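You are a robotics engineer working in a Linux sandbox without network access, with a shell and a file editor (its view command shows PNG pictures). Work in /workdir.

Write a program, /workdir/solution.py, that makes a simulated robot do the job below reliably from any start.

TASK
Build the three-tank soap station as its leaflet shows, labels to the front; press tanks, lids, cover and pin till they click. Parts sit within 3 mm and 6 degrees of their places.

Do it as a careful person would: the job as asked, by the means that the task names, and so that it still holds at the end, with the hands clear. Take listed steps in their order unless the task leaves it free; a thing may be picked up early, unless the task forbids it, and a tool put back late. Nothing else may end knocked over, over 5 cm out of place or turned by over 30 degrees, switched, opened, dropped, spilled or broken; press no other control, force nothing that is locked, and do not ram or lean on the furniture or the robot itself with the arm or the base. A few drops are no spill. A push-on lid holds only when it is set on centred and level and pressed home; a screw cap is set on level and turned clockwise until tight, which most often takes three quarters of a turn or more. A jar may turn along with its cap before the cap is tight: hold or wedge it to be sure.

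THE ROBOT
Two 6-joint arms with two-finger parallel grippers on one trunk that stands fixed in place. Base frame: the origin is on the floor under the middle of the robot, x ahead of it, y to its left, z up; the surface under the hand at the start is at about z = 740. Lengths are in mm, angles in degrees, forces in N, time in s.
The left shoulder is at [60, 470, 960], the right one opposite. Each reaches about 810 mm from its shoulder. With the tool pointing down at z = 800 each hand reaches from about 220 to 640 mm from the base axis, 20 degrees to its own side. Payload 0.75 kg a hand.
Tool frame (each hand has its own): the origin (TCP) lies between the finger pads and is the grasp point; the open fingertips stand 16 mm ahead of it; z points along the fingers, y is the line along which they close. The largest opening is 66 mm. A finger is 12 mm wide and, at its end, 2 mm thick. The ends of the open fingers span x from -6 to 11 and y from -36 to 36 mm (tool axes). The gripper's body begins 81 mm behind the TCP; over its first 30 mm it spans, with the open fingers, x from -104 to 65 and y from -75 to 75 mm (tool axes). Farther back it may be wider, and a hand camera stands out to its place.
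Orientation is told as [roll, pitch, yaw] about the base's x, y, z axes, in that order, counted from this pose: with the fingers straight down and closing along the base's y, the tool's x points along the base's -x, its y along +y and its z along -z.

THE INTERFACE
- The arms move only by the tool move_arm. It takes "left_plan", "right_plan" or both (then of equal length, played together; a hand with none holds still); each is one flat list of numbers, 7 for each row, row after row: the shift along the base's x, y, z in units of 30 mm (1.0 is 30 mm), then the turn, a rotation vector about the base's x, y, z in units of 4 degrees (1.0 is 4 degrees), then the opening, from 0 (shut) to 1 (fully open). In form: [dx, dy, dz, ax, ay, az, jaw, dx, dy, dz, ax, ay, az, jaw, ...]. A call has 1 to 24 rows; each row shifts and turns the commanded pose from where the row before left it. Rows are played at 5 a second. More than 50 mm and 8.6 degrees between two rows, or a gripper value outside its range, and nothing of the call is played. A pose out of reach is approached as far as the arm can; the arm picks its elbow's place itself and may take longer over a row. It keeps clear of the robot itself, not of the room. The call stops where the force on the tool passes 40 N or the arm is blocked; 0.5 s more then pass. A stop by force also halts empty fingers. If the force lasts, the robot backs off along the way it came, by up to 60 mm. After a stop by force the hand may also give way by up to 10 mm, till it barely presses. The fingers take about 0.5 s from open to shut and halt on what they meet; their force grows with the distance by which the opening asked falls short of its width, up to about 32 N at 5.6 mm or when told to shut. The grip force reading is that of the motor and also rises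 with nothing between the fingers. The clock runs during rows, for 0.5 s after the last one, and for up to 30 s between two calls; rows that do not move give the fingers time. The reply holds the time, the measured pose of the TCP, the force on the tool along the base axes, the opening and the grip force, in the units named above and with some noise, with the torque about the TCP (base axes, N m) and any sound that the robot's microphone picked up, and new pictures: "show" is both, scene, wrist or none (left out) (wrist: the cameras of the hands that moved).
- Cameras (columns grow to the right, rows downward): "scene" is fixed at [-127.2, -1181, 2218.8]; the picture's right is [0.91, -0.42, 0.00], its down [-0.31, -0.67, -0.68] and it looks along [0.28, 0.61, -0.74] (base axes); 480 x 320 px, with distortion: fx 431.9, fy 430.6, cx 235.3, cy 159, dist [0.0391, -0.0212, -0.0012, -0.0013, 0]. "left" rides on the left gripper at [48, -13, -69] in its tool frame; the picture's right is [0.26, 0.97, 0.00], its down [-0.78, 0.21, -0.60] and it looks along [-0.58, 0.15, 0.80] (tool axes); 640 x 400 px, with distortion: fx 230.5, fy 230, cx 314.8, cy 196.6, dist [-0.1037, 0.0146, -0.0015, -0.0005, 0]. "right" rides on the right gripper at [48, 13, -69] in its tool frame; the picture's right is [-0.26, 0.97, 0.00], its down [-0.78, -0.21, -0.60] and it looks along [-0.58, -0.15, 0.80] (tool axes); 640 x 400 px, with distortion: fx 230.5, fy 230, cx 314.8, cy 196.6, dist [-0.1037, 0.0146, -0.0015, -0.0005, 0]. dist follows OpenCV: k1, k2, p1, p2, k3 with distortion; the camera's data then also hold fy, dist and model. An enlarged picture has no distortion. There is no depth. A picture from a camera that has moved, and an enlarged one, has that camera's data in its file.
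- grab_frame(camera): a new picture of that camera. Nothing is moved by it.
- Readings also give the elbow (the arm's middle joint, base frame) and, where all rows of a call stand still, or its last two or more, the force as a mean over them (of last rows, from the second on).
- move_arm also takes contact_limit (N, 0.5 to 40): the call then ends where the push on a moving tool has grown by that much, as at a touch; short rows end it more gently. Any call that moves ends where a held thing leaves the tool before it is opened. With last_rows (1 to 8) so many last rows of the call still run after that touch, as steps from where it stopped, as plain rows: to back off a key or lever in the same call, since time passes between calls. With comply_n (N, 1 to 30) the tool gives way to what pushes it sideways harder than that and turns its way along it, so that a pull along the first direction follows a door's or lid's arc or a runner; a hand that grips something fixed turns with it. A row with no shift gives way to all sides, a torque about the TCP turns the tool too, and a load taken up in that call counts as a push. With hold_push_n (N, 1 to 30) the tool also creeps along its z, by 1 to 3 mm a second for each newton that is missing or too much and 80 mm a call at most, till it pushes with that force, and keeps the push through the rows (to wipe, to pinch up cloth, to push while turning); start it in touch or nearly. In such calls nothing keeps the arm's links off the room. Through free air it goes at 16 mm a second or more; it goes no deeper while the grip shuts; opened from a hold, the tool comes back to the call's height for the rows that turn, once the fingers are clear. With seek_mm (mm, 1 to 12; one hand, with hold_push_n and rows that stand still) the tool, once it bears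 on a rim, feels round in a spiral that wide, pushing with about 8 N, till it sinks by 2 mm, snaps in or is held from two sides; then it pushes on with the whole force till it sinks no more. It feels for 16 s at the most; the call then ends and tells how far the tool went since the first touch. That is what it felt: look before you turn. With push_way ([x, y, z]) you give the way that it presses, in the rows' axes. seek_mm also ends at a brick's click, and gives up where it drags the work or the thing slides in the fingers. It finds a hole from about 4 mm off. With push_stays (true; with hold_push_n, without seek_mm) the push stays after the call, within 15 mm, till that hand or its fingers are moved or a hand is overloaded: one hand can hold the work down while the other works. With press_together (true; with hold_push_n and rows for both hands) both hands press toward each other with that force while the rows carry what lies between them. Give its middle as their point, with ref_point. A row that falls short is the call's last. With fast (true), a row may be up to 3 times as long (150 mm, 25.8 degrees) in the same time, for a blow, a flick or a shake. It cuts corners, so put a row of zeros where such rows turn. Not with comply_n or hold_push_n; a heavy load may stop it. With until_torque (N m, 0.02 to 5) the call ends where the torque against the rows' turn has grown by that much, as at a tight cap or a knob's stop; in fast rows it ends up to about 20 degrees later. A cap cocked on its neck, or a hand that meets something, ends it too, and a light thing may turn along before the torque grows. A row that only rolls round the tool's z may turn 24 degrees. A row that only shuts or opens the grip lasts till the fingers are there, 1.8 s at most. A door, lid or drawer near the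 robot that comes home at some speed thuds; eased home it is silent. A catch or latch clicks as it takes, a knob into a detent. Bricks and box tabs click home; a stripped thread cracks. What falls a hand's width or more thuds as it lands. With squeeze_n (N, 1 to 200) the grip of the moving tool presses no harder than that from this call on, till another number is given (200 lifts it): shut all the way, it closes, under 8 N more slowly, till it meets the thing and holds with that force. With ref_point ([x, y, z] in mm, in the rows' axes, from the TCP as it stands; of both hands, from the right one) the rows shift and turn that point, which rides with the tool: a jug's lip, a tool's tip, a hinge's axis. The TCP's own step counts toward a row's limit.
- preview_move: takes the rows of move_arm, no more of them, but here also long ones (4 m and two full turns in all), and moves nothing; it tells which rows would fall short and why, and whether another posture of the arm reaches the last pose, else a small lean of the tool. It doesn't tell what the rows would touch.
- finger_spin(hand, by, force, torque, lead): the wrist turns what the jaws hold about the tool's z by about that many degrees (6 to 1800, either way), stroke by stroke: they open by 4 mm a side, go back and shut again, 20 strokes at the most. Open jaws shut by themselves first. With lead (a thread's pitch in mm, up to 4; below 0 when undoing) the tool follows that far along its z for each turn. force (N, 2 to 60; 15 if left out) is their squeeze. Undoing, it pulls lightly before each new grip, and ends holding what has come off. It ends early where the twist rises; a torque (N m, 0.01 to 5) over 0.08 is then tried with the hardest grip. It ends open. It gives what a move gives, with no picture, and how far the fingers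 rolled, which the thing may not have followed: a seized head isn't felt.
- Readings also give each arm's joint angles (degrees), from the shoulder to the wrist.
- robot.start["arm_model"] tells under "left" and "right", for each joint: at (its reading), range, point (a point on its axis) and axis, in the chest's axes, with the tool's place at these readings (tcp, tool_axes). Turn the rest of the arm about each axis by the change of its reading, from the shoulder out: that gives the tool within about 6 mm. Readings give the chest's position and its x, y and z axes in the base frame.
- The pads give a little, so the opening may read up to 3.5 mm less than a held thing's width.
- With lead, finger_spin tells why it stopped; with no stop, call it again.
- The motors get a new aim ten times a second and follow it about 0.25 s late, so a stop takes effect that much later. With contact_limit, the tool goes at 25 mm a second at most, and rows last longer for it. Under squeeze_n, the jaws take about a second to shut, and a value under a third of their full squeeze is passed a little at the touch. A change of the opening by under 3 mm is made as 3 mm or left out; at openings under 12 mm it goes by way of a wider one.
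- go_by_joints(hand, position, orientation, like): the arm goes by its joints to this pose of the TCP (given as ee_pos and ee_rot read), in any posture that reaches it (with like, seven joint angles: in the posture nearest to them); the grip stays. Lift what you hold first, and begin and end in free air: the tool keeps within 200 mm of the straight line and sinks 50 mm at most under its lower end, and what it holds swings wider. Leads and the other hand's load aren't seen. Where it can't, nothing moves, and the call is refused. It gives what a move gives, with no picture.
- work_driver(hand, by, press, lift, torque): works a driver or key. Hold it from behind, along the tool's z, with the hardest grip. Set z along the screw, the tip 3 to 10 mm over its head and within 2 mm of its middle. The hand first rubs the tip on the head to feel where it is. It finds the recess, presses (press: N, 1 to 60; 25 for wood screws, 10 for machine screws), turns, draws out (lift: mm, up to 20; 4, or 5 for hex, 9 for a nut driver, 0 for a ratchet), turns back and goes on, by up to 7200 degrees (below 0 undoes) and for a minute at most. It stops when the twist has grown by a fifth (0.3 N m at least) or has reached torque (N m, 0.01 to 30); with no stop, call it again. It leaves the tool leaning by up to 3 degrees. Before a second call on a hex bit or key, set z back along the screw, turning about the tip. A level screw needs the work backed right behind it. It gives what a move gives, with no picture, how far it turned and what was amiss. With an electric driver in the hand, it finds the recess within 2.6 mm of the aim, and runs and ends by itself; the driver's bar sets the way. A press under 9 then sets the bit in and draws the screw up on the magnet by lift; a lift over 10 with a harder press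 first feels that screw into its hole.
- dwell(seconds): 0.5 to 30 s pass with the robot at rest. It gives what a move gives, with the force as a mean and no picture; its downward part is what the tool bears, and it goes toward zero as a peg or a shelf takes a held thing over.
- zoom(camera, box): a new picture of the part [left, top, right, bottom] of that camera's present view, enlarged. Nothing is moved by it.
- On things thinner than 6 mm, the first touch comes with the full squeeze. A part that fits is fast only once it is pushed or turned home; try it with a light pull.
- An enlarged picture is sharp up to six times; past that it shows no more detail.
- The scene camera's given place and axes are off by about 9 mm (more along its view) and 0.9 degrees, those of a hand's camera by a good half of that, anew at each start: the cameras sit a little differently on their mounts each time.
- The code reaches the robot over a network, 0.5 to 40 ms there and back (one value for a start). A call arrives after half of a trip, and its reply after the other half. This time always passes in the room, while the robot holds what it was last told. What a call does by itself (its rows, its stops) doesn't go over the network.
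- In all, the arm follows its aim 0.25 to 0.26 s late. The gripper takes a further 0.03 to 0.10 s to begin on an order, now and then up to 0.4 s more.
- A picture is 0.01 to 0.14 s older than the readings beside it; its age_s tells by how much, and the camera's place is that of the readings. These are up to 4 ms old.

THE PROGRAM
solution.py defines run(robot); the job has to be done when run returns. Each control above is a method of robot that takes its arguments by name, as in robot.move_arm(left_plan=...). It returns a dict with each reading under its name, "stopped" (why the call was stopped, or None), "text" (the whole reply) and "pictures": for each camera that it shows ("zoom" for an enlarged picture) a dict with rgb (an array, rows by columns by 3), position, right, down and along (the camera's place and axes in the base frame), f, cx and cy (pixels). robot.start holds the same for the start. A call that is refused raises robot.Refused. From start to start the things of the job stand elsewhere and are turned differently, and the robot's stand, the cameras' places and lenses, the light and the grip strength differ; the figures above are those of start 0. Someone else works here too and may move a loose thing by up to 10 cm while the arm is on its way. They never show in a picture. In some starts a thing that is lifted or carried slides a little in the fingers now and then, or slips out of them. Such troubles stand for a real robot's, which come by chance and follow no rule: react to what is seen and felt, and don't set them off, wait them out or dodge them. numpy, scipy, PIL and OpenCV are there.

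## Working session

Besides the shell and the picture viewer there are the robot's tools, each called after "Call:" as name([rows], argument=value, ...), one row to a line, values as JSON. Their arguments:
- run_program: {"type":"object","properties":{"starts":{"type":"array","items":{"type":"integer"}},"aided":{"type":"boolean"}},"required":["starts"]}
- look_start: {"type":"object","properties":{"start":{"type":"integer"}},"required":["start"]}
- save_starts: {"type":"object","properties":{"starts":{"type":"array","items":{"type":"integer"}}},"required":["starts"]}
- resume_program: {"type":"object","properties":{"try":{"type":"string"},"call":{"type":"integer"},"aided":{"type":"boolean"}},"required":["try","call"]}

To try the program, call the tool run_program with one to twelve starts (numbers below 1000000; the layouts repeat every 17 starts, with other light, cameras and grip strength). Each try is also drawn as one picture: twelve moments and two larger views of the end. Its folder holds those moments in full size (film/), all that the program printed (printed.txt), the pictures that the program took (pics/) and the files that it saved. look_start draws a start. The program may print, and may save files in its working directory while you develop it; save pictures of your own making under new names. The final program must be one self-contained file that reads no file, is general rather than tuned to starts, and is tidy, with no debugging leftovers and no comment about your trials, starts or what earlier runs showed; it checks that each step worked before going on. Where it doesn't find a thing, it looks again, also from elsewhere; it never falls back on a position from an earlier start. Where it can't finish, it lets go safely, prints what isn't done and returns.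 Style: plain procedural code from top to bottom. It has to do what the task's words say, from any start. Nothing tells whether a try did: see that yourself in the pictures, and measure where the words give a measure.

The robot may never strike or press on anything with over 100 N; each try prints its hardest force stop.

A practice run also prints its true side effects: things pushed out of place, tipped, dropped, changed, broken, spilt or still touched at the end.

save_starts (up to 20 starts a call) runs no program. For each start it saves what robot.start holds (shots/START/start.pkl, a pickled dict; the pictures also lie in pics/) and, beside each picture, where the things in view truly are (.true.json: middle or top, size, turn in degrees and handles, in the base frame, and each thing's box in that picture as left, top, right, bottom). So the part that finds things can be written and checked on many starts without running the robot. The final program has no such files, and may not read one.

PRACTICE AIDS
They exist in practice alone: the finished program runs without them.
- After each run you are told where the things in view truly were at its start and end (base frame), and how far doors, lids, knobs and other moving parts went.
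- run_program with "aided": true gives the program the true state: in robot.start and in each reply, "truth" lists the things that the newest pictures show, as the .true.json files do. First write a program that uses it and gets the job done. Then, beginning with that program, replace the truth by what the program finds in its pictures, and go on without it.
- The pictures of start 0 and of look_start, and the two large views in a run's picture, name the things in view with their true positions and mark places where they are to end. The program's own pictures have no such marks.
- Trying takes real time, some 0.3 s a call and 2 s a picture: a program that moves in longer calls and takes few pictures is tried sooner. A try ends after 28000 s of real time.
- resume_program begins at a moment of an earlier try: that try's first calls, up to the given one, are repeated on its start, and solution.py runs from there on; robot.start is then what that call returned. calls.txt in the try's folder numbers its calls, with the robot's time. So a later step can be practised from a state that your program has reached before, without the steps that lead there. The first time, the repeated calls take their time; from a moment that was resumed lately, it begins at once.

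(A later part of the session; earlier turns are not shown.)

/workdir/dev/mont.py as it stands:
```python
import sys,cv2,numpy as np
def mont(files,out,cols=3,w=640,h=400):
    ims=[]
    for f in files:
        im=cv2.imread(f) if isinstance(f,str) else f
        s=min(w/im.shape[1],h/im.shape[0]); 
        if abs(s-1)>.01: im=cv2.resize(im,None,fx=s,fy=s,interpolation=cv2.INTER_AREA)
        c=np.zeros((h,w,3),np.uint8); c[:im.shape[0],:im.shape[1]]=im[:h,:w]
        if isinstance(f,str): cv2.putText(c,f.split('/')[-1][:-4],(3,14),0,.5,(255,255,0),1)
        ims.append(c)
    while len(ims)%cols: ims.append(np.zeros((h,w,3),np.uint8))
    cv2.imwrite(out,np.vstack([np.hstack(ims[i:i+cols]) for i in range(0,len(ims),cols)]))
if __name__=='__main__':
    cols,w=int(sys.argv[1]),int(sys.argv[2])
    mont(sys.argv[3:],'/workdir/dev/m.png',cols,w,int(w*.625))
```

```bash
cd /workdir && cat src/60_find.py
```

```text
# ----------------------------------------------------------------------------
# Finding the board, the stand and the parts
# ----------------------------------------------------------------------------

KIT = make_shape(stand_parts() + board_parts(), 5)
LABEL = np.array([(-23.5, y, z) for y in range(-17, 18, 2) for z in range(44, 61, 2)])
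GROUND = np.stack(np.meshgrid(np.arange(-230, 181, 4.0), np.arange(-560, 561, 4.0), [-3.0, 6, 20, 42], indexing="ij"), -1)


def wake(robot):
    """Sets up the state, learns how the cameras sit and parks both arms."""
    middle = pose((500, 0, BOARD_Z))
    cell = Record(robot=robot, arms=[make_arm(robot.start, hand) for hand in ("left", "right")], parts=make_parts(),
                  marks={"stand": Record(shape=STAND, T=middle), "board": Record(shape=BOARD, T=middle)},
                  cov=covariance(*ARM_DOUBT, *ARM_DOUBT, *[0] * 6), heard="")
    for arm in cell.arms:
        sight_fingers(cell, [arm_view(arm, robot.start["pictures"][arm.hand])])
        arm.aim = forward(arm.parked)[0]
        angles = Rotation.from_matrix(arm.aim[:3, :3] @ np.diag([-1.0, 1, -1])).as_euler("xyz", degrees=True)
        take_readings(cell, robot.go_by_joints(hand=arm.hand, position=(arm.aim[:3, 3] + arm.shoulder).tolist(),
                                               orientation=angles.tolist(),
                                               like=np.insert(arm.parked * MIRROR[arm.hand], 2, 0).tolist()))
    return cell


def search_kit(cell, view):
    """The best fit of board and stand anywhere on the table."""
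    fits = []
    for x, y in itertools.product((420, 500, 580), (-200, -120, -40, 40, 120)):
        T = pose((x, y, BOARD_Z))
        H = sensitivity(view, T)
        fits.append(locate(KIT, T, H @ cell.cov @ H.T + covariance(30, 30, 0.5, 0.1, 0.1, 3), [view], samples=4000))
    return max(fits, key=lambda fit: (fit.score - 0.3) * fit.count)


def find_kit(cell):
    """Looks down on the table from on high till board and stand are seen."""
    for y, arm in itertools.product((-40, 60, -140), cell.arms[::-1]):
        posture = viewpoint(cell, arm, np.array([470, y, 800.0]), (-0.5, 0.35 * arm.side, 1), 420, cell.marks.values(), 0)
        if posture is None:
            continue
        travel(cell, arm, posture)
        view = photograph(cell, arm)
        fit = search_kit(cell, view)
        note("kit", fit.score, fit.count, fit.T[:3, 3])
        if fit.score > 0.42 and fit.count > 200:
            for mark in cell.marks.values():
                mark.T = pose((*fit.T[:2, 3], BOARD_Z), turn(EZ, rotvec(fit.T[:3, :3])[2]))
            cell.cov[36:, 36:] = np.tile(covariance(30, 30, 5), (2, 2)) + covariance(*(1.5, 1.5, 0.5) * 2)
            H = sensitivity(view, cell.marks["board"].T)
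            H[:, MARK_SLOTS["board"]] = ON_PLANE
            learn(cell, H, H @ cell.cov @ H.T + UNMODELLED, cell.marks["board"].T, fit)
            return
    raise Trouble("the stand is nowhere to be seen")


def silhouette(view, things, grow=0):
    """The pixels that things cover."""
    mask = np.zeros(view.size[::-1], np.uint8)
    for shape, T in things:
        for piece in shape.solids:
            pixels, depth = project(view, apply(T, piece.points))
            if np.sum(depth > 3) > 2:
                corners = np.clip(pixels[depth > 3], -9000, 9000).round().astype(np.int32)
                cv2.fillConvexPoly(mask, cv2.convexHull(corners), 1)
    return cv2.dilate(mask, np.ones((2 * grow + 1,) * 2, np.uint8)) > 0


def board_mask(cell, view):
    """The pixels whose lines of sight end on the board."""
    lines = rays(view, np.stack(np.meshgrid(*map(np.arange, view.size)), -1))
    reach = (BOARD_Z - view.T[2, 3]) / np.minimum(lines[..., 2:], -1e-3)
    ends = apply(inv(cell.marks["board"].T), view.T[:3, 3] + reach * lines)[..., :2]
    return np.all((ends > BOARD.low[:2] + 2) & (ends < BOARD.high[:2] - 2), -1)


def finger_mask(view):
    return silhouette(view, [(finger, view.T @ T) for finger, T in view.fingers], 4)


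def balance_colours(cell, views):
    """Learns a camera's colour cast from the brown of the board."""
    browns = [chroma(view.rgb)[board_mask(cell, view) & ~finger_mask(view) & (view.rgb[..., 1] > 50)] for view in views]
    views[0].arm.cast[:] = np.median(np.vstack(browns), axis=0) - (0.13, -0.135)
    for view in views:
        view.cache.clear()


def mark_odd(cell, view):
    """Adds to a view's colours where something grey, black or white stands out from board or table."""
    if "odd" in view.cache:
        return
    light = cv2.GaussianBlur(np.log(view.rgb[..., 1] + np.float32(10)), (0, 0), 1.0)
    table = cv2.morphologyEx(light, cv2.MORPH_CLOSE, np.ones((35, 35), np.uint8))
    busy = cv2.morphologyEx(light, cv2.MORPH_GRADIENT, np.ones((7, 7), np.uint8))
    on_board = board_mask(cell, view) | silhouette(view, [(HOLDERS, cell.marks["board"].T)])
    apart = cv2.erode(np.clip(2.5 * np.maximum(table - light, busy) - 0.5, 0, 1), np.ones((3, 3), np.uint8))
    view.cache["odd"] = colour_map(view, "grey") * np.where(on_board, 1, apart)


def likely_places(cell, views, colour, count):
    """Where on the table the views agree on a colour that no known thing accounts for, with the patches' sizes."""
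    points = apply(cell.marks["board"].T, GROUND.reshape(-1, 3))
    known = things_in_sight(cell, cell.marks["board"]) + [(HOLDERS, cell.marks["board"].T)] * (colour == "amber")
    total, seen = np.zeros((2, len(points)))
    for view in views:
        pixels, depth = project(view, points)
        inside = np.flatnonzero(in_picture(view, pixels, depth))
        x, y = np.round(pixels[inside]).astype(int).T
        clear = ~(finger_mask(view) | silhouette(view, known, 1))[y, x]
        total[inside] += clear * colour_map(view, colour)[y, x]
        seen[inside] += np.where(clear, 1, 0.1)
    share = (total / (seen + 0.7)).reshape(GROUND.shape[:3])
    flat, places = cv2.GaussianBlur(share.max(2), (0, 0), 1.5), []
    while len(places) < count and flat.max() > 0.33:
        peak = np.unravel_index(flat.argmax(), flat.shape)
        patches = cv2.connectedComponents((flat > 0.62 * flat[peak]).astype(np.uint8))[1]
        patch = patches == patches[peak]
        middle = GROUND[patch][:, 1].mean(0)
        if colour == "odd" and patch.sum() < 400:
            patch &= np.linalg.norm(GROUND[:, :, 1] - GROUND[peak][1], axis=-1) < 22
            middle = GROUND[patch][:, 1].mean(0)
        places.append((apply(cell.marks["board"].T, middle), 16 * patch.sum()))
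        flat[cv2.dilate(patch.astype(np.uint8), np.ones((7, 7), np.uint8)) > 0] = 0
    return places


def ways_to_lie(cell, kind, place):
    """The part's resting poses round a place, turned every way."""
    local = apply(inv(cell.marks["board"].T), place)[:2]
    inside = min(np.min(local - BOARD.low[:2]), np.min(BOARD.high[:2] - local))
    heights = [BOARD_Z + 1] * int(inside > -12) + [TABLE_Z] * int(inside < 8)
    poses = []
    for rest, height in itertools.product(kind.rests, heights):
        span = 360 / len(kind.turns) if abs(rest[2, 2]) > 0.99 else 360
        poses += list(pose((*place[:2], height), turn(EZ, np.arange(0, span, 18))) @ rest)
    return poses


def scaled(view, place, pixels_per_mm):
    """The view halved till it has about that scale at a place."""
    scale = view.K[0, 0] / np.linalg.norm(place - view.T[:3, 3])
    return halved(view, int(max(np.log2(scale / pixels_per_mm) + 0.5, 0)))


def same_pose(kind, A, B, shift=6.0, angle=20.0):
    middles = apply(A, kind.shape.centre), apply(B, kind.shape.centre)
    return np.linalg.norm(middles[0] - middles[1]) < shift and gap(A @ kind.turns, B)[1].min() < angle


def rough_poses(kind, colour, guesses, views, others, reach, count):
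    """The few of the guesses, shifted a little, whose outlines best match the views."""
    shifts = np.arange(-reach, reach + 1, reach / 5)
    steps = np.array([(x, y, 0, 0, 0, yaw) for x in shifts for y in shifts for yaw in (-6, 0, 6)])
    rated = []
    for T in guesses:
        middle = pose(apply(T, kind.shape.centre), T[:3, :3])
        scores = 0
        for view in views:
            edges = visible_edges(kind.sketch, T, view, others)
            edges.points = edges.points - kind.shape.centre
            scores = scores + (score_steps(edges, middle, steps, 2, colour, 50) - 0.15) * np.sqrt(edges.outer.sum())
        rated.append((scores.max(), stepped(middle, steps[scores.argmax()]) @ pose(-kind.shape.centre)))
    poses = []
    for _, T in sorted(rated, key=lambda entry: -entry[0]):
        if len(poses) < count and not any(same_pose(kind, T, other) for other in poses):
            poses.append(T)
    return poses


def about_middle(kind, T, *sigmas):
    """The covariance of a pose whose middle shifts and turns by that much."""
    lever = np.eye(6)
    lever[:3, 3:] = np.cross(np.eye(3), T[:3, 3] - apply(T, kind.shape.centre)).T * DEG
    return lever @ covariance(*sigmas) @ lever.T


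def label_worth(part, T, view, others):
    """Above zero where the view shows a label where this pose of a tank has it, below where it shows none."""
    points = apply(T, LABEL)
    pixels, depth = project(view, points)
    shown = in_picture(view, pixels, depth) & ~behind(view, points, others)
    if part.kind is not TANK or not shown.any() or unit(view.T[:3, 3] - points[0]) @ -T[:3, 0] < 0.2:
        return 0.0
    x, y = np.round(pixels[shown]).astype(int).T
    return 150 * np.sum(0.6 - colour_map(view, part.colour)[y, x]) / len(points)


def weigh_poses(cell, part, place, views, reach, count):
    """Fits of the ways in which a part may lie at a place, the best first. Each view may be a little off."""
    kind, others, fits = part.kind, things_in_sight(cell, part), []
    coarse = [scaled(view, place, 1.0) for view in views]
    for view in coarse:
        mark_odd(cell, view)
    guesses = ways_to_lie(cell, kind, place) + ([] if part.T is None else [part.T])
    for T in rough_poses(kind, part.colour or "odd", guesses, coarse[-3:], others, reach, count):
        prior = np.linalg.inv(about_middle(kind, T, 5, 5, 2.5, 8, 8, 8))
        T = fit_pose(kind.sketch, T, coarse, prior, part.colour, others, (6, 5, 4)).T
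        prior, singles = np.linalg.inv(about_middle(kind, T, 1, 1, 1, 1.5, 1.5, 1.5)), []
        for view, rough in zip(views, coarse):
            single = fit_pose(kind.sketch, T, [rough], prior, part.colour, others, (4,))
            if view is not rough:
                single = fit_pose(kind.shape, single.T, [scaled(view, place, 2.8)], prior, part.colour, others, (6, 4), T)
            single.worth += label_worth(part, single.T, rough, others)
            singles.append(single)
        counts = np.array([single.count + 1 for single in singles])
        middle = stepped(T, counts @ step_between(T, np.array([single.T for single in singles])) / counts.sum())
        fits.append(Record(T=middle, worth=sum(single.worth for single in singles), count=counts.sum(),
                           score=counts @ [single.score for single in singles] / counts.sum()))
    return sorted(fits, key=lambda fit: -fit.worth)


def guess_part(cell, part, place, views):
    """How well, and in what pose, a part would account for a patch in the clearest of the wide views."""
    others = things_in_sight(cell, part)
    probes = place + np.array(list(itertools.product((-15, 15), (-15, 15), (5, 25))))

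    def clearness(view):
        shown = in_picture(view, *project(view, probes)) & ~behind(view, probes, others)
        return shown.sum() / (150 + np.linalg.norm(place - view.T[:3, 3]))

    return weigh_poses(cell, part, place, sorted(views, key=clearness)[-4:], 10 + part.shape.radius / 6, 5)[0]


def find_parts(cell, views):
    """Gives the parts that have no pose the patches that suit them best."""
    for view in views:
        mark_odd(cell, view)
    for family in (("green",), ("blue",), ("amber", "orange"), ("red",), (None,)):
        fits = {}
        while missing := {p.kind.name: p for p in cell.parts if p.T is None and p.colour in family}:
            offers = []
            places = likely_places(cell, views, family[0] or "odd", 3 if family[0] else 7)
            for (place, area), (name, part) in itertools.product(places, missing.items()):
                if part.kind.area[0] < area < part.kind.area[1]:
                    key = next((k for k in fits if k[0] == name and np.linalg.norm(k[1:] - place) < 7), (name, *place))
                    if key not in fits:
                        fits[key] = guess_part(cell, part, place, views)
                        note(part.name, place, area, round(fits[key].score, 2), round(fits[key].worth), fits[key].count, round(tilt_of(fits[key].T)))
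                    offers.append((fits[key].worth / np.sqrt(fits[key].count), part, key))
            worth, part, key = max(offers, key=lambda offer: offer[0], default=(0, None, None))
            if worth < 0.3:
                break
            part.T, part.sure, fits[key].worth = fits[key].T, False, 0


def look_over(cell, arm, y, toward, twist):
    """A wide view of a stretch of the board, from which the arm's errors are learnt too."""
    posture = viewpoint(cell, arm, apply(cell.marks["board"].T, (-30, y, 20)), toward, 340, [cell.marks["stand"]], twist)
    if posture is None:
        return []
    travel(cell, arm, posture)
    views = [photograph(cell, arm)]
    sight_marks(cell, arm, views)
    return views


def survey(cell):
    views = []
    for arm in cell.arms[::-1]:
        own = []
        for y, toward, twist in ((90, (-0.5, 0.5, 1), 0), (200, (-0.7, 0, 1), -70), (300, (0, 0, 1), 70),
                                 (330, (-0.6, 0.6, 1), 0), (260, (0.1, 0.7, 1), -110), (150, (-1, 0.5, 0.8), 110)):
            own += look_over(cell, arm, y * arm.side, np.multiply(toward, (1, arm.side, 1)), twist * arm.side)
            if len(own) in (1, 4) and arm.held is None:
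                sight_fingers(cell, close_up(cell, arm, apply(tool_pose(arm), [(0, -45, 16), (0, 45, 16), (0, 0, -15)])))
        refresh(own)
        balance_colours(cell, own)
        views += own
    refresh(views)
    return views


def find_missing(cell):
    """Looks again for what has no pose: first round where it last was, then everywhere."""
    missing = [part for part in cell.parts if part.T is None]
    if missing and all(part.last is not None for part in missing):
        views = []
        for place in (apply(part.last, part.shape.centre) for part in missing):
            arm = nearer_arm(cell, place)
            y = apply(inv(cell.marks["board"].T), place)[1]
            for toward, twist in (((-0.8, 0.1, 1), -60), ((-0.3, 0.8, 1), 0), ((0, 0, 1), 70)):
                views += look_over(cell, arm, y, np.multiply(toward, (1, arm.side, 1)), twist * arm.side)
        refresh(views)
        find_parts(cell, views)
    for _ in range(2):
        if any(part.T is None for part in cell.parts):
            views = survey(cell)
            for view in views:
                drop_the_vanished(cell, view)
            find_parts(cell, views)


def lose(part):
    part.last, part.T, part.sure, part.fitted = part.T if part.T is not None else part.last, None, False, False


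def drop_the_vanished(cell, view):
    """Forgets the poses of loose parts that a view plainly shows not to be there."""
    for part in cell.parts:
        if part.T is not None and not part.fitted and part is not view.arm.held:
            middle = apply(part.T, part.shape.centre)
            points = middle + 0.6 * (apply(part.T, part.kind.points) - middle)
            pixels, depth = project(view, points)
            shown = in_picture(view, pixels, depth, 10) & ~behind(view, points, blockers_for(cell, view.arm, part))
            if shown.mean() > 0.6 and depth.mean() < 420:
                x, y = np.round(pixels[shown]).astype(int).T
                if colour_map(view, part.colour or "grey")[y, x].mean() < 0.12:
                    note("vanished", part.name)
                    lose(part)


def nearer_arm(cell, place):
    return min(cell.arms, key=lambda arm: np.linalg.norm(place - arm.shoulder))


def grounded(cell, part, T):
    """The pose set down on the board or the table, where it is within a trifle of that."""
    lowest = apply(T, part.shape.corners)[:, 2].min()
    level = BOARD_Z if lowest > (BOARD_Z + TABLE_Z) / 2 else TABLE_Z
    return shifted(T, EZ * (level - lowest) * (-5 < lowest - level < 2.5))


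def inspect(cell, part):
    """Looks closely at a part from several sides, till it is plain how it lies."""
    place = apply(part.T, part.shape.centre)
    arm, views, fits = nearer_arm(cell, place), [], []
    level = part.T[:3, np.argsort(np.abs(part.T[2, :3]))[:2]].T * [1, 1, 0]
    sides = unit(np.vstack([level, -level])) @ turn(EZ, 20)
    for side in [*sides[np.argsort(-sides @ (arm.shoulder - place))], 0 * EZ]:
        posture = viewpoint(cell, arm, place, side + EZ, 165 + 0.6 * part.shape.radius, [part])
        if posture is None:
            continue
        travel(cell, arm, posture)
        views += close_up(cell, arm, place + (part.shape.radius + 12) * sphere_directions(30))
        if len(views) < 2:
            continue
        refresh(views)
        fits = weigh_poses(cell, part, place, views, 10, 8)
        rival = max([fit.worth for fit in fits if not same_pose(part.kind, fit.T, fits[0].T)], default=0)
        note("inspect", part.name, len(views), round(fits[0].score, 2), round(fits[0].worth), round(rival), round(tilt_of(fits[0].T)))
        if fits[0].worth - max(rival, 0) > 30 or (len(views) > 2 and fits[0].worth < 0):
            break
    if not fits or fits[0].worth < 20:
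        lose(part)
        raise Trouble(f"the {part.name} is not where it seemed to be")
    part.T, part.sure = grounded(cell, part, fits[0].T), True
```

```bash
cd /workdir && cat src/70_plan.py src/80_work.py dev/dbg.py dev/t_work.py dev/build.py dev/ed.py
```

```text
# ----------------------------------------------------------------------------
# Choosing hand and grip. Where no one grip suits both the part as it lies and
# its seat, the part is put down on a free spot of the board and taken anew
# ----------------------------------------------------------------------------

BACK_OFF = pose((0, 0, -38))
RELAY_COST = 150.0


def jaw_for(width):
    return min(max(width + 10, 13.0), FULL_WIDTH)


def seat_of(cell, part):
    return cell.marks["stand"].T @ part.seat


def way_to_seat(kind):
    """Shifts from the seat, in the stand's axes, that a part passes on its way in."""
    if kind is PAN:
        return np.array([(-85, 0, 28), (-45, 0, 22), (-28, 0, 3), (0, 0, 1.0)])
    return np.array([(-35 if kind is COVER or kind is PIN else -58, 0, kind.depth + 14), (0, 0, kind.depth + 7), (0, 0, 0.0)])


def way_to_rest(kind):
    return np.array([(0, 0, {PUMP.name: 42, PAN.name: 40}.get(kind.name, 28)), (0, 0, 0.0)])


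def passes(tools, way):
    """The tool's poses on the way of a part, and backed off from its end."""
    return np.stack([shifted(tools, shift) for shift in way] + [tools @ BACK_OFF])


def posture_cost(arm, tools, way):
    """How awkward the postures are for these tool poses; infinite where they are out of reach."""
    cost = np.full(tools.shape[:-2], np.inf)
    wrist = tools[..., :3, 3] - HAND * tools[..., :3, 2]
    near = (np.linalg.norm(wrist - arm.shoulder, axis=-1) < 612) & (wrist[..., 2] > TABLE_Z + 45)
    joints = joints_for(arm, passes(tools[near], way))
    room, swing = joint_room(joints).min(0), np.ptp(joints, axis=0).max(-1)
    bend = np.maximum(32 - joints[..., 4].min(0), 0)
    cost[near] = np.where((room > 1.5) & (swing < 45), 60 / (np.maximum(room, 0) + 1) + 0.5 * bend + 0.2 * swing, np.inf)
    return cost


def crowding_cost(cell, arm, part, tool, width, way):
    """How near the hand comes to other things on that way; infinite where it would touch."""
    poses = passes(tool, way)
    poses = np.concatenate([poses, stepped(poses[:-1], step_between(poses[:-1], poses[1:]) / 2)])
    free = arm_clearance(arm, joints_for(arm, poses), obstacles_of(cell, part), jaw_for(width)).min()
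    return 50 / (free + 0.5) if free > 0.8 else np.inf


def room_map(cell, part):
    """For the board in cells of 3 mm, how far the nearest other thing is."""
    free, back = np.ones((320, 140), np.uint8), inv(cell.marks["board"].T)
    for shape, T in [(HOLDERS, cell.marks["board"].T)] + things_in_sight(cell, part, cell.marks["board"]):
        for piece in shape.solids:
            cells = apply(back @ T, piece.points)[:, :2] / 3 + [75, 160]
            cv2.fillConvexPoly(free, cv2.convexHull(np.round(cells).astype(np.int32)), 0)
    return 3 * cv2.distanceTransform(free, cv2.DIST_L2, 5)


def relay_poses(cell, part, each=7):
    """Roomy places on the board to put a part down, in each of its steady poses and turned every way."""
    room, board, poses = room_map(cell, part), cell.marks["board"].T, []
    grid = np.array([(x, y, 0) for x in range(-168, 120, 9) for y in range(-390, 391, 9)], float)
    remote = 0.08 * np.abs(apply(board, grid)[:, 1]) + 0.15 * np.maximum(grid[:, 0] + 60, 0)
    for rest in part.kind.steady:
        for T in pose(R=turn(EZ, np.arange(0, 360, 20))) @ rest:
            points = apply(T, part.kind.points)[:, :2]
            cells = np.unique(np.round(points / 9) * 3, axis=0) + grid[:, None, :2] / 3 + [75, 160]
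            free = room[np.clip(cells[..., 1], 0, 319).astype(int), np.clip(cells[..., 0], 0, 139).astype(int)].min(1)
            borne = np.all((grid[:, :2] + 0.6 * points.min(0) - 12 > BOARD.low[:2])
                           & (grid[:, :2] + 0.6 * points.max(0) + 12 < BOARD.high[:2]), 1)
            worth = np.where(borne & (free > 8), np.minimum(free, 45) - remote, -np.inf)
            for _ in range(each):
                if np.isfinite(worth.max()):
                    spot = grid[worth.argmax()]
                    poses.append(board @ shifted(T, spot))
                    worth[np.linalg.norm(grid - spot, axis=1) < 45] = -np.inf
    return np.array(poses).reshape(-1, 4, 4)


def cheapest_chain(costs):
    """Stops and holds from the first stop to the second, by what each hold costs at each stop."""
    reach, came, best, chain = np.full(len(costs), np.inf), [], np.inf, None
    reach[0] = 0
    for moves in range(1, 5):
        taken = reach[:, None] + costs
        total = taken.min(0) + costs
        came.append((taken.argmin(0), total.argmin(1)))
        reach = total.min(1) + RELAY_COST
        if reach[1] < best:
            best, chain, stop = reach[1], [], 1
            for source, hold in came[::-1]:
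                chain.insert(0, (source[hold[stop]], stop, hold[stop]))
                stop = chain[0][0]
        reach[:2] = np.inf
    return chain


def plan_moves(cell, part, relays=None):
    """The moves that take a part to its seat, each with its hand, grip and the part's two poses."""
    kind, grips = part.kind, part.kind.grips
    stops = np.concatenate([[part.T, seat_of(cell, part)], np.zeros((0, 4, 4)) if relays is None else relays])
    ways = [way_to_rest(kind), way_to_seat(kind) @ stops[1, :3, :3].T] + [way_to_rest(kind)] * (len(stops) - 2)
    tools = (stops[:, None] @ kind.turns)[:, :, None] @ grips.T
    costs = np.stack([np.concatenate([posture_cost(arm, tools[k], ways[k.start]) for k in (slice(0, 1), slice(1, 2))]
                                     + ([posture_cost(arm, tools[2:], ways[2])] if len(stops) > 2 else []))
                      for arm in cell.arms], 2) + grips.cost
    lowest = np.array([(hand_points(0, jaw_for(width))[0][::3] @ tools[..., g, 2, :3, None])[..., 0].min(-1)
                       for g, width in enumerate(grips.width)]).transpose(1, 2, 0) + tools[..., 2, 3]
    costs[2:] += np.where(lowest[2:] > BOARD_Z + 0.5, 8, np.inf)[:, :, None]
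    costs[:2] += 8
    for hand, grip, stop, penalty in part.shunned:
        costs[stop, :, hand] += penalty * np.exp(-(gap(grips.T, grip)[1] / 25) ** 2)
    checked = set()
    while chain := cheapest_chain(costs.min(1).reshape(len(stops), -1)):
        moves, sure = [], True
        for start, end, hold in chain:
            hand, g = divmod(hold, len(grips.T))
            twists = [costs[stop, :, hand, g].argmin() for stop in (start, end)]
            for stop, twist in zip((start, end), twists):
                if (stop, twist, hold) not in checked:
                    checked.add((stop, twist, hold))
                    extra = crowding_cost(cell, cell.arms[hand], part, tools[stop, twist, g], grips.width[g], ways[stop]) - 8
                    costs[stop, twist, hand, g] += extra
                    sure = sure and extra < 1
            moves.append(Record(arm=cell.arms[hand], grip=grips.T[g], width=grips.width[g], final=end == 1,
                                twist=kind.turns[twists[0]], end=stops[end] @ kind.turns[twists[1]]))
        if sure:
            return moves
        if len(checked) > 4000:
            break
    return plan_moves(cell, part, relay_poses(cell, part)) if relays is None else None


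# ----------------------------------------------------------------------------
# Taking, putting down and fitting parts
# ----------------------------------------------------------------------------

def around(part, T, margin):
    return apply(T, part.shape.centre + (part.shape.corners - part.shape.centre) * (1 + margin / part.shape.radius))


def held_pose(arm):
    return tool_pose(arm) @ arm.in_hand


def sight_load(cell, arm, views):
    """Measures how the part sits in the hand."""
    part, tool = arm.held, tool_pose(arm, views[0].joints)
    T, others = tool @ arm.in_hand, things_in_sight(cell)
    spread = np.kron(np.eye(2), tool[:3, :3])
    spread[:3, 3:] = np.cross(tool[:3, :3].T, T[:3, 3] - apply(tool, PAD)).T * DEG
    refresh(views)
    for doubt in ((1.5, 0.6, 1.5, 1.5, 3, 1.5), (6, 1.5, 6, 4, 15, 4)):
        fit = locate(part.shape, T, spread @ covariance(*doubt) @ spread.T, views, part.colour, others, 3)
        note("load", part.name, round(fit.score, 2), fit.count, step_between(arm.in_hand, inv(tool) @ fit.T))
        if fit.worth > 0.06 * fit.count > 2:
            arm.in_hand = inv(tool) @ fit.T
            return
    raise Trouble(f"the {part.name} is not seen in the hand")


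def take(cell, part, move):
    arm = move.arm
    part.T, arm.opening = part.T @ move.twist, jaw_for(move.width)
    travel(cell, arm, joints_for(arm, part.T @ move.grip @ BACK_OFF))
    wide = photograph(cell, arm)
    sight_marks(cell, arm, [wide])
    drop_the_vanished(cell, wide)
    if any(other.T is None for other in cell.parts):
        raise Trouble("something has been moved")
    fit = locate(part.shape, part.T, about_middle(part.kind, part.T, 2.5, 2.5, 2, 1.5, 1.5, 2.5),
                 close_up(cell, arm, around(part, part.T, 12)) or [wide], part.colour, things_in_sight(cell, part), 3)
    note("take", part.name, round(fit.score, 2), fit.count, step_between(part.T, fit.T))
    part.sure = False
    if fit.worth < 0.05 * fit.count + 1:
        raise Trouble(f"the {part.name} does not lie as it did")
    part.T, tool = fit.T, fit.T @ move.grip
    move_tool(cell, arm, tool @ pose((0, 0, -16)))
    settle(cell, arm, tool @ pose((0, 0, -16)), 1.5)
    move_tool(cell, arm, tool, 5.0)
    settle(cell, arm, tool, 0.9)
    note("at grip", step_between(tool, tool_pose(arm)))
    set_jaw(cell, arm, 0.0)
    note("width", arm.width, move.width)
    if not -5.5 < arm.width - move.width < 3:
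        raise Trouble(f"the fingers missed the {part.name}")
    slip = step_between(inv(move.grip), inv(tool_pose(arm)) @ part.T)
    arm.held, arm.in_hand, arm.grip_width = part, stepped(inv(move.grip), slip * [1, 0, 1, 0, 0, 0]), move.width
    move_tool(cell, arm, shifted(tool_pose(arm), 6 * EZ), 3.0)
    move_tool(cell, arm, shifted(tool, way_to_rest(part.kind)[0]))
    sight_load(cell, arm, close_up(cell, arm, around(part, held_pose(arm), 10)))


def release(cell, arm):
    """Opens the fingers a little and draws the hand back."""
    part = arm.held
    drive(cell, arm, [arm.joints])
    part.T, arm.held = held_pose(arm), None
    set_jaw(cell, arm, jaw_for(arm.grip_width - 3))
    move_tool(cell, arm, tool_pose(arm) @ pose((0, 0, -10)), 4.0)
    move_tool(cell, arm, tool_pose(arm) @ pose((0, 0, -28)))


def put_down(cell, arm, T):
    part = arm.held
    travel(cell, arm, joints_for(arm, shifted(T, way_to_rest(part.kind)[0]) @ inv(arm.in_hand)))
    views = [photograph(cell, arm)]
    sight_marks(cell, arm, views)
    sight_load(cell, arm, views)
    tool = T @ inv(arm.in_hand)
    move_tool(cell, arm, shifted(tool, 5 * EZ))
    settle(cell, arm, shifted(tool, 5 * EZ), 1.0)
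    move_tool(cell, arm, shifted(tool, -0.8 * EZ), 2.5)
    note("put", step_between(T, held_pose(arm)))
    release(cell, arm)
    part.T, part.sure = T, True


def stand_as_seen(cell, arm, views):
    seen = sight_mark(cell, "stand", views, blockers_for(cell, arm, cell.marks["stand"]), 0.3)
    if seen is None:
        raise Trouble("the stand is not seen where it was")
    return seen


def aim_at_seat(cell, arm, seat):
    """The tool's pose that seats the held part, from pictures that show both it and the stand."""
    part, wide = arm.held, photograph(cell, arm)
    near = np.vstack([around(part, held_pose(arm), 15), around(part, cell.marks["stand"].T @ seat, 15)])
    views = [wide] + close_up(cell, arm, near)
    stand = stand_as_seen(cell, arm, views)
    sight_load(cell, arm, views)
    return stand @ seat @ inv(arm.in_hand)


def push(cell, arm, tool, way, force):
    """Drives the tool toward a pose with that much force on top. Gives how far it stays short."""
    path = line_path(arm, tool, 4.0)
    drive(cell, arm, np.vstack([path, path[-1:]]), torque_for(arm, way * force))
    miss = step_between(tool_pose(arm), tool)
    note("push", force, miss, cell.reply[arm.hand + "_contact_force"], arm.width, [l for l in cell.reply["text"].split("\n") if "ound" in l or "lick" in l])
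    return miss[:3] @ way


def feel_in(cell, arm, tool, depth):
    """Lowers the part till it has entered its hole, trying round the aim where it sits on the rim."""
    ring = [(r * np.cos(a), r * np.sin(a), 0) for r in (1.0, 2.0) for a in np.array([0, 3, 1, 4, 2, 5]) * np.pi / 3]
    for offset in np.array([(0, 0, 0), (0, 0, 0), *ring]):
        above = shifted(tool, offset + (depth + 2) * EZ)
        move_tool(cell, arm, above, 4.0)
        settle(cell, arm, above, 0.5, 5)
        note("above", step_between(above, tool_pose(arm)))
        if push(cell, arm, shifted(tool, offset + (depth - 6) * EZ), -EZ, 2.0) < 3:
            return shifted(tool, offset)
    raise Trouble(f"the {arm.held.name} does not find its hole")


def press_home(cell, arm, tool):
    """Presses down harder and harder till a click is heard."""
    cell.heard = ""
    for force in (4, 10, 16, 22, 28, 33):
        push(cell, arm, tool, -EZ, force)
        if "click" in cell.heard or np.linalg.norm(cell.reply[arm.hand + "_contact_force"]) > 32:
            break
    drive(cell, arm, [arm.joints], np.zeros(6))
    return "click" in cell.heard


def insert(cell, arm, seat):
    """Carries the held part to the stand and works it into its seat (a pose in the stand's frame)."""
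    part, kind = arm.held, arm.held.kind
    way = [pose(shift) @ seat for shift in way_to_seat(kind)]
    travel(cell, arm, joints_for(arm, cell.marks["stand"].T @ way[0] @ inv(arm.in_hand)))
    move_tool(cell, arm, aim_at_seat(cell, arm, way[1]))
    tool = aim_at_seat(cell, arm, seat)
    if kind is PAN:
        back = cell.marks["stand"].T[:3, 0]
        for shift in (-28 * back + 3 * EZ, -12 * back + 1.5 * EZ):
            move_tool(cell, arm, shifted(tool, shift), 5.0)
            settle(cell, arm, shifted(tool, shift), 0.8)
        push(cell, arm, shifted(tool, 0.3 * EZ), back, 0.0)
    else:
        tool = feel_in(cell, arm, tool, kind.depth)
        if kind.press is None:
            push(cell, arm, tool, -EZ, 2.0)
        else:
            part.clicked = press_home(cell, arm, tool)
    release(cell, arm)
    part.fitted = True
    doubt_mark(cell, "stand", 1.0, 0.4)


def seat_error(cell, arm, part):
    """How far a part sits from its seat, as a step in the stand's axes."""
    views = [photograph(cell, arm)] + close_up(cell, arm, around(part, part.T, 20))
    stand = stand_as_seen(cell, arm, views)
    T = stand @ inv(cell.marks["stand"].T) @ part.T
    fit = locate(part.shape, T, about_middle(part.kind, T, 1.5, 1.5, 2.5, 2, 2, 2), views, part.colour, things_in_sight(cell, part), 3)
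    seats = part.seat @ part.kind.turns
    seen = inv(stand) @ fit.T
    note("seat", part.name, round(fit.score, 2), fit.count, step_between(seats[gap(seats, seen)[1].argmin()], seen))
    part.T = cell.marks["stand"].T @ seen


def fit_part(cell, part):
    while not part.fitted:
        if not part.sure:
            inspect(cell, part)
        moves = plan_moves(cell, part)
        if moves is None:
            raise Trouble(f"no grip takes the {part.name} to its seat")
        move = moves[0]
        note("plan", part.name, [(m.arm.hand, m.width, round(tilt_of(m.end @ m.grip))) for m in moves])
        seat = inv(cell.marks["stand"].T) @ move.end
        take(cell, part, move)
        if move.final:
            insert(cell, move.arm, seat)
            seat_error(cell, move.arm, part)
        else:
            put_down(cell, move.arm, move.end)
LOG=open('log.txt','w'); CALLS=[0]
def note(*a): print(CALLS[0],*[np.round(x,2) if isinstance(x,(float,list)) and not (isinstance(x,list) and (not x or isinstance(x[0],(str,tuple)))) else x for x in a],file=LOG,flush=True)
def pack(views): return [Record(jpg=cv2.imencode('.png',v.rgb)[1],K=v.K,hand=v.arm.hand,joints=v.joints,size=v.size,width=v.arm.width) for v in views]
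class Counted:
    def __init__(s,r): s.r=r; s.start=r.start; s.Refused=r.Refused
    def __getattr__(s,n):
        def f(**k):
            CALLS[0]+=1; return getattr(s.r,n)(**k)
        return f
def checkpoint(cell,tag):
    st=dict(calls=CALLS[0],arms=[{k:v for k,v in vars(a).items() if k!='held'} for a in cell.arms],marks={k:m.T for k,m in cell.marks.items()},cov=cell.cov,parts=[{k:v for k,v in vars(p).items() if k not in('kind','shape')} for p in cell.parts])
    pickle.dump(st,open('ck_%04d.pkl'%CALLS[0],'wb')); note('CHECKPOINT',tag)
def restore(robot,path):
    st=pickle.load(open(path,'rb')); CALLS[0]=st['calls']
    cell=Record(robot=robot,arms=[Record(held=None,**a) for a in st['arms']],marks={k:Record(shape=STAND if k=='stand' else BOARD,T=T) for k,T in st['marks'].items()},cov=st['cov'],parts=make_parts(),heard='')
    for p,d in zip(cell.parts,st['parts']): vars(p).update(d)
    return cell
import traceback
def run(robot):
    robot=Counted(robot)
    if RESUME: cell=restore(robot,RESUME)
    else:
        cell=wake(robot); find_kit(cell); find_missing(cell)
        pumps=[p for p in cell.parts if p.kind is PUMP]
        for p,T in zip(pumps,sorted([p.T for p in pumps],key=lambda T:-T[1,3])): p.T=T
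    for part in cell.parts[:LAST]:
        if part.fitted: continue
        checkpoint(cell,part.name)
        try: fit_part(cell,part)
        except Trouble as e: print(part.name,e); note(traceback.format_exc()); break
    checkpoint(cell,'end')
import glob,sys
src=''.join(open(f).read() for f in sorted(glob.glob('/workdir/src/*.py')))
if len(sys.argv)>1: src+='\n\nimport pickle\nRESUME=None;LAST=99\nnp.set_printoptions(precision=1,suppress=True,linewidth=170)\n'+'\n'.join(f if '=' in f else open(f).read() for f in sys.argv[1:])
open('/workdir/solution.py','w').write(src); compile(src,'s','exec'); print(len(src.splitlines()),'lines')
def sub(f,a,b):
    f='/workdir/src/'+f; s=open(f).read(); assert a in s,(f,a); open(f,'w').write(s.replace(a,b))
def func(f,name,text):
    import re
    f='/workdir/src/'+f; s=open(f).read(); a=s.index('def '+name+'('); m=re.search(r'\n\n\n',s[a:]); b=a+m.start() if m else len(s.rstrip('\n'))
    open(f,'w').write(s[:a]+text.strip('\n')+s[b:] if text else s[:a-3]+s[b:])
```

```bash
cd /workdir; ls runs/015_start0 runs/015_start0/film; tail -12 runs/015_start0/calls.txt | cut -c1-400; ls runs/015_start0/pics | tail -8
```

```text
runs/015_start0:
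calls.txt
ck_0043.pkl
ck_0085.pkl
ck_0119.pkl
ck_0160.pkl
ck_0200.pkl
ck_0261.pkl
ck_0277.pkl
film
film.png
log.txt
pics
printed.txt
solution.py

runs/015_start0/film:
00_0s.png
01_30s.png
02_52s.png
03_76s.png
04_98s.png
05_155s.png
06_194s.png
07_231s.png
08_279s.png
09_328s.png
10_412s.png
11_478s.png
266 462.5 s zoom
267 469.6 s move_arm
268 471.7 s move_arm
269 471.7 s grab_frame
270 471.9 s zoom
271 473.3 s move_arm
272 474.0 s move_arm
273 475.5 s move_arm
274 476.2 s move_arm
275 476.9 s move_arm
276 477.7 s move_arm
277 478.3 s move_arm
297_zoom.json
297_zoom.png
301_zoom.json
301_zoom.png
304_left.json
304_left.png
305_zoom.json
305_zoom.png
```

```bash
cd /workdir && sed -n '/CHECKPOINT drip/,$p' runs/015_start8/log.txt | cut -c1-170; cat dev/lib.py
```

```text
41 CHECKPOINT drip pan
48 inspect drip pan 2 0.49 196 76 0
48 plan drip pan [('left', np.float64(29.0), 170)]
51 stand left 0.0 0 [0. 0. 0. 0. 0. 0.] [0.7 0.5 0.8 0.1 0.1 0.1]
51 board left 0.6 18 [-0.9  0.5 -1.4  0.1  0.2 -0. ] [0.7 0.5 0.9 0.1 0.1 0.1]
52 take drip pan 0.56 578 [-0.3  1.7 -3.4 -0.3 -0.5 -0. ]
61 at grip [ 0.4 -0.6 -0.1  0.  -0.1 -0.2]
62 width 29.0 29.0
65 load drip pan 0.43 445 [-0.7  0.2 -0.8 -0.2 -0.2  0. ]
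69 stand left 0.52 830 [-0.7  1.2 -1.8  0.2  0.1  0.1] [0.7 0.7 0.9 0.1 0.1 0.1]
69 load drip pan 0.35 898 [ 0.2  0.6  1.  -0.8  1.   0.3]
72 stand left 0.52 491 [-0.3 -0.1 -0.3  0.  -0.1 -0. ] [0.5 0.5 0.5 0.1 0.1 0.1]
72 load drip pan 0.34 903 [ 0.8 -0.2  1.8  0.2  2.4 -0.2]
81 push 0.0 [ 0.2  0.6  0.2  0.1 -0.1 -0.3] [-0.5 -0.5  0.9] 29.2 []
87 stand left 0.53 723 [-0.6 -0.1  0.   0.  -0.1 -0.2] [1.1 1.1 0.5 0.1 0.1 0.4]
87 seat drip pan 0.5 1037 [ 0.2  0.  -1.5  0.4 -0.6  1.2]
87 CHECKPOINT soap pump
91 inspect soap pump 2 0.64 146 -6 0
91 plan soap pump [('left', np.float64(16.0), 150)]
93 stand left 0.0 0 [0. 0. 0. 0. 0. 0.] [0.8 0.5 0.6 0.1 0.1 0.1]
93 board left 0.68 136 [ 0.6  0.4 -0.3  0.1 -0.   0. ] [0.8 0.6 0.7 0.1 0.1 0.1]
94 take soap pump 0.48 175 [-0.2 -1.2 -1.  -0.   0.1 -0.3]
98 at grip [ 0.1 -0.8  0.4 -0.2 -0.2 -0.1]
99 width 14.7 16.0
102 load soap pump 0.6 182 [-0.7  1.1 -0.8 -0.8 -0.4  1. ]
105 stand left 0.57 775 [ 0.1 -0.4  0.3 -0.  -0.1  0.1] [0.6 0.6 0.6 0.1 0.1 0.1]
105 load soap pump 0.5 363 [ 0.  -0.1  0.   0.3 -0.   0.4]
108 stand left 0.47 736 [ 0.7 -0.7  0.4 -0.  -0.1  0. ] [0.5 0.5 0.5 0.1 0.1 0.1]
108 load soap pump 0.51 362 [0.  0.1 0.1 0.  0.  0.3]
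114 above [-0.3  0.9 -3.   0.3  0.2  0.1]
115 push 2.0 [ 0.8 -0.3  1.5  0.1 -0.2 -0.1] [-1.9  3.8  0.2] 14.7 []
116 push 2.0 [ 0.3  0.1 -0.2  0.  -0.3 -0.2] [-3.6  6.7 -0.4] 14.7 []
122 stand left 0.51 830 [-0.1 -0.5  0.9  0.  -0.1 -0. ] [1.1 1.1 0.5 0.1 0.1 0.4]
122 seat soap pump 0.49 340 [ 0.3 -0.4  0.   0.2 -0.   0.5]
122 CHECKPOINT lotion pump
129 inspect lotion pump 2 0.65 148 -7 0
129 plan lotion pump [('left', np.float64(16.0), 150)]
131 stand left 0.0 0 [0. 0. 0. 0. 0. 0.] [0.8 0.6 0.7 0.1 0.1 0.1]
131 board left 0.61 264 [-1.3 -0.5 -0.4  0.1  0.1 -0.1] [0.8 0.6 0.7 0.1 0.1 0.1]
132 take lotion pump 0.56 174 [ 0.3 -0.9  0.4 -0.1  0.2 -0.8]
134 at grip [-0.5  0.  -0.3  0.2 -0.  -0.3]
135 width 14.5 16.0
138 load lotion pump 0.61 124 [ 0.4  0.1  0.7  0.   0.2 -0. ]
142 stand left 0.55 2053 [ 0.5  0.7 -0.5 -0.1  0.   0.2] [0.6 0.6 0.6 0.1 0.1 0.1]
142 load lotion pump 0.63 246 [ 0.  -0.4 -0.5 -0.3 -0.4  0.8]
145 stand left 0.4 769 [ 0.6 -0.1  0.4  0.   0.1 -0. ] [0.5 0.5 0.5 0.1 0.1 0.1]
145 load lotion pump 0.55 248 [-0.   0.4  0.3 -0.8  0.2  1. ]
148 above [-0.1 -0.3 -0.1 -0.1  0.  -0. ]
149 push 2.0 [ 0.5 -0.3  1.4 -0.1 -0.3 -0. ] [-1.4  3.1 -0.1] 14.5 []
150 push 2.0 [-0.5  1.  -8.1  0.2  0.5  0.1] [-2.1  3.2  6. ] 14.7 []
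156 stand left 0.45 940 [-0.3  0.6 -0.  -0.  -0.   0.1] [1.1 1.1 0.5 0.1 0.1 0.4]
156 seat lotion pump 0.53 347 [-0.2  0.5  1.2  0.   0.3 -1.9]
156 CHECKPOINT gel pump
161 inspect gel pump 2 0.67 190 -59 0
161 plan gel pump [('left', np.float64(16.0), 150)]
164 stand left 0.0 0 [0. 0. 0. 0. 0. 0.] [0.7 0.5 0.5 0.1 0.1 0.1]
164 board left 0.7 247 [-0.6 -0.1 -1.1 -0.1  0.1 -0. ] [0.7 0.6 0.6 0.1 0.1 0.1]
165 take gel pump 0.64 214 [-0.7 -0.9  0.6  0.6  0.2 -0.3]
167 at grip [ 0.1  0.4 -0.7  0.2  0.2 -0.1]
168 width 14.5 16.0
171 load gel pump 0.56 187 [-0.9  0.3  0.2 -0.3  0.2  0. ]
175 stand left 0.55 882 [-0.6 -0.2  0.2 -0.1 -0.   0. ] [0.6 0.6 0.5 0.1 0.1 0.1]
175 load gel pump 0.49 374 [0.1 0.1 0.1 0.  0.1 0.2]
178 stand left 0.53 783 [ 0.1 -0.5  0.4 -0.  -0.  -0. ] [0.5 0.5 0.5 0.1 0.1 0.1]
178 load gel pump 0.48 373 [0.1 0.1 0.1 0.6 0.2 1. ]
184 above [ 0.5  0.3  0.3  0.1 -0.1 -0.1]
185 push 2.0 [-0.3 -0.2  2.  -0.1  0.  -0. ] [ 3.2 -2.5 -0.2] 14.5 []
186 push 2.0 [ 0.4  0.  -0.4 -0.   0.1  0.1] [ 0.1 -0.9  0.1] 14.5 []
192 stand left 0.57 845 [-0.1  0.6 -0.1  0.  -0.  -0.1] [1.1 1.1 0.5 0.1 0.1 0.4]
192 seat gel pump 0.46 350 [ 0.2 -0.3 -0.1 -0.1  0.   0.1]
192 CHECKPOINT green push plate
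198 inspect green push plate 2 0.42 130 30 91
198 plan green push plate [('left', np.float64(44.0), 130), ('left', np.float64(44.0), 140)]
201 stand left 0.38 80 [ 0.3  0.2  0.1 -0.  -0.  -0. ] [0.6 0.5 0.7 0.1 0.1 0.1]
201 board left 0.82 191 [-0.3 -0.  -0.1  0.   0.   0. ] [0.7 0.5 0.6 0.1 0.1 0.1]
202 take green push plate 0.42 232 [-0.8  0.1 -0.7 -0.2  0.6  0.1]
207 at grip [-0.  -0.3  0.6  0.2  0.  -0.2]
208 width 43.0 44.0
211 load green push plate 0.42 231 [ 0.4  0.2 -0.5  0.1 -1.  -0. ]
214 stand left 0.45 98 [ 0.2 -0.7 -0.4 -0.  -0.   0. ] [0.5 0.6 0.6 0.1 0.1 0.1]
214 board left 0.65 159 [-0.1  0.  -0.3 -0.   0.1 -0.1] [0.5 0.5 0.5 0.1 0.1 0.1]
214 load green push plate 0.44 231 [-0.2  0.   0.6 -0.   0.   0.2]
220 put [-0.3 -1.7  1.2 -0.5 -0.1  0.1]
224 plan green push plate [('left', np.float64(44.0), 140)]
227 stand left 0.63 113 [ 0.9 -1.7  0.4 -0.1 -0.   0. ] [0.6 0.5 0.6 0.1 0.1 0.1]
227 board left 0.6 107 [-0.1  0.   0.5  0.   0.  -0. ] [0.6 0.5 0.5 0.1 0.1 0.1]
228 take green push plate 0.16 161 [-4.6 -8.4  1.6 -0.9  0.2  0.4]
228 Traceback (most recent call last):
  File "solution.py", line 1821, in run
    try: fit_part(cell,part)
         ~~~~~~~~^^^^^^^^^^^
  File "solution.py", line 1781, in fit_part
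    take(cell, part, move)
    ~~~~^^^^^^^^^^^^^^^^^^
  File "solution.py", line 1642, in take
    raise Trouble(f"the {part.name} does not lie as it did")
<run_path>.Trouble: the green push plate does not lie as it did

228 CHECKPOINT end
import glob,pickle,sys,os,json,time
for _f in sorted(glob.glob('/workdir/src/*.py')): exec(compile(open(_f).read(),_f,'exec'),globals())
sys.path.insert(0,'/workdir/dev')
from mont import mont
np.set_printoptions(precision=2,suppress=True,linewidth=170)
def load(f): return pickle.load(open(f,'rb'))
def draw(view,items,scale=1,others=(),gamma=1):
    im=cv2.resize(view.rgb[:,:,::-1],None,fx=scale,fy=scale,interpolation=cv2.INTER_CUBIC).copy()
    if gamma!=1: im=(255*(im/255.)**gamma).astype(np.uint8)
    for shape,T in items:
        e=visible_edges(shape,T,view,others)
        for p,o in zip(e.pixels,e.outer):
            cv2.circle(im,tuple(np.round(((p+.5)*scale-.5)*16).astype(int)),16,(255,0,255) if o else (255,255,0),-1,cv2.LINE_AA,4)
    return im
def fit_model(fn,P,free,obs,spacing=2,reaches=(12,8,5,4,3),colour=None,prior=None,verbose=True):
    """obs: list of dict(T=pose, views=[...], others=[], prior=6x6, colour); refines P[free] and the poses."""
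    P=dict(P); P0=dict(P)
    for o in obs: o.setdefault('T0',o['T'])
    for reach in reaches:
        shape=make_shape(fn(Record(**P)),spacing)
        D=[]
        for k in free:
            Q=dict(P); Q[k]+=.01
            c=(np.vstack([p.points for p in fn(Record(**Q))])-shape.corners)/.01
            s=shape.source; D.append(c[s[:,0].astype(int)]*(1-s[:,2:])+c[s[:,1].astype(int)]*s[:,2:])
        D=np.array(D).reshape(len(free),len(shape.points),3); dp=np.zeros(len(free)); n=len(free)
        sets=[]
        for i,o in enumerate(obs):
            for v in o['views']:
                off=getattr(v,'off',np.eye(4))
                e=visible_edges(shape,o['T']@off,v,o.get('others',()))
                if len(e.index)>3:
                    e.offsets,e.merits=edge_candidates(e,reach+1,o.get('colour',colour)); sets.append((i,e,off))
        for sigma in np.array([.6,.45,.3,.25,.25])*reach:
            N=n+6*len(obs); H=np.zeros((N,N)); g=np.zeros(N); tot=np.zeros((len(obs),2))
            for i,e,off in sets:
                T=obs[i]['T']; w=apply(T@off,e.points+np.einsum('k,kni->ni',dp,D[:,e.index]))
                miss,wt=match_edges(e,w,sigma); Jp=pixel_slopes(e,w,T[:3,3])
                J=np.c_[np.einsum('kni,ni->nk',D[:,e.index],Jp[:,:3]@(T@off)[:3,:3]),Jp]; ix=np.r_[np.arange(n),n+6*i+np.arange(6)]
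                H[np.ix_(ix,ix)]+=J.T@(J*wt[:,None]); g[ix]+=J.T@(wt*miss); tot[i]+=wt.sum(),len(wt)
            for i,o in enumerate(obs):
                pr=o.get('prior',information(10,10,10,5,5,5)); ix=n+6*i+np.arange(6)
                H[np.ix_(ix,ix)]+=pr; g[ix]+=pr@step_between(o['T'],o['T0'])
            H[np.arange(n),np.arange(n)]+=.5; g[:n]+=.5*(np.array([P0[k]-P[k] for k in free])-dp)
            x=np.linalg.solve(H,g); dp+=x[:n]
            for i,o in enumerate(obs): o['T']=stepped(o['T'],x[n+6*i:][:6])
        for k,d in zip(free,dp): P[k]+=d
    sd=np.sqrt(np.diag(np.linalg.inv(H)))
    if verbose: print(', '.join('%s=%.2f%s'%(k,P[k],'?' if s>.3 else '') for k,s in zip(free,sd))); print('scores',tot[:,0]/np.maximum(tot[:,1],1))
    return P,make_shape(fn(Record(**P)),spacing)
def note(*a): print(*a)
def unpack(run):
    arms,marks,S,truths,data=load(run+'/data.pkl'); A={a.hand:a for a in arms}; out=[]
    for name,t,vs in data:
        out.append((name,t,[Record(rgb=cv2.imdecode(v.jpg,1),K=v.K,size=v.size,arm=A[v.hand],joints=v.joints,cast=getattr(A[v.hand],'cast',{'left':(.05,-.1),'right':(.01,-.13)}[v.hand]),T=camera_pose(A[v.hand],v.joints),cache={}) for v in vs]))
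    return marks,S,truths,out
def truths_of(s):
    th={}
    for c in ['scene','left','right']:
        for t in json.load(open(f'/workdir/shots/{s}/pics/000_{c}.true.json'))['things']: th[(t['name'],tuple(t['centre']))]=t
    return list(th.values())
def truth_pose(kind,t):
    r=min(kind.rests,key=lambda r:abs(tilt_of(r)-t['tilt'])) if t['tilt']>45 else np.eye(4)
    R=turn(EZ,t['yaw']+90)@r[:3,:3]
    T=pose(np.array(t['centre'])-R@kind.shape.centre,R); low=apply(T,kind.shape.corners)[:,2].min()
    return shifted(T,[0,0,(t['foot_top_z'][0] if t['tilt']<45 or kind is PLATE else 750 if t['centre'][2]>752 else 740)-low])
def fake_cell(s):
    st=load(f'/workdir/shots/{s}/start.pkl'); th=truths_of(s); S=pose(np.array([t for t in th if t['name']=='tank stand'][0]['centre'])-[0,0,100])
    cell=Record(arms=[make_arm(st,h) for h in('left','right')],marks=dict(stand=Record(shape=STAND,T=S),board=Record(shape=BOARD,T=S)),parts=make_parts())
    for a in cell.arms: a.joints=a.parked
    for p in cell.parts:
        c=[t for t in th if t['name']==('pump unit' if p.kind is PUMP else p.name)]
        if c: th.remove(c[0]); p.T=truth_pose(p.kind,c[0])
    return cell
def unpack_views(A,vs):
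    return [Record(rgb=cv2.imdecode(v.jpg,1),K=v.K,size=v.size,arm=A[v.hand],joints=v.joints,cast=A[v.hand].cast,fingers=finger_blockers(inv(stepped(A[v.hand].camera,A[v.hand].error[12:])),v.width),T=camera_pose(A[v.hand],v.joints),cache={}) for v in vs]
def survey_cell(run):
    arms,marks,cov,vs=load(run+'/data.pkl')
    cell=Record(arms=arms,marks={k:Record(shape=STAND if k=='stand' else BOARD,T=T) for k,T in marks.items()},cov=cov,parts=make_parts())
    return cell,unpack_views({a.hand:a for a in arms},vs)
```

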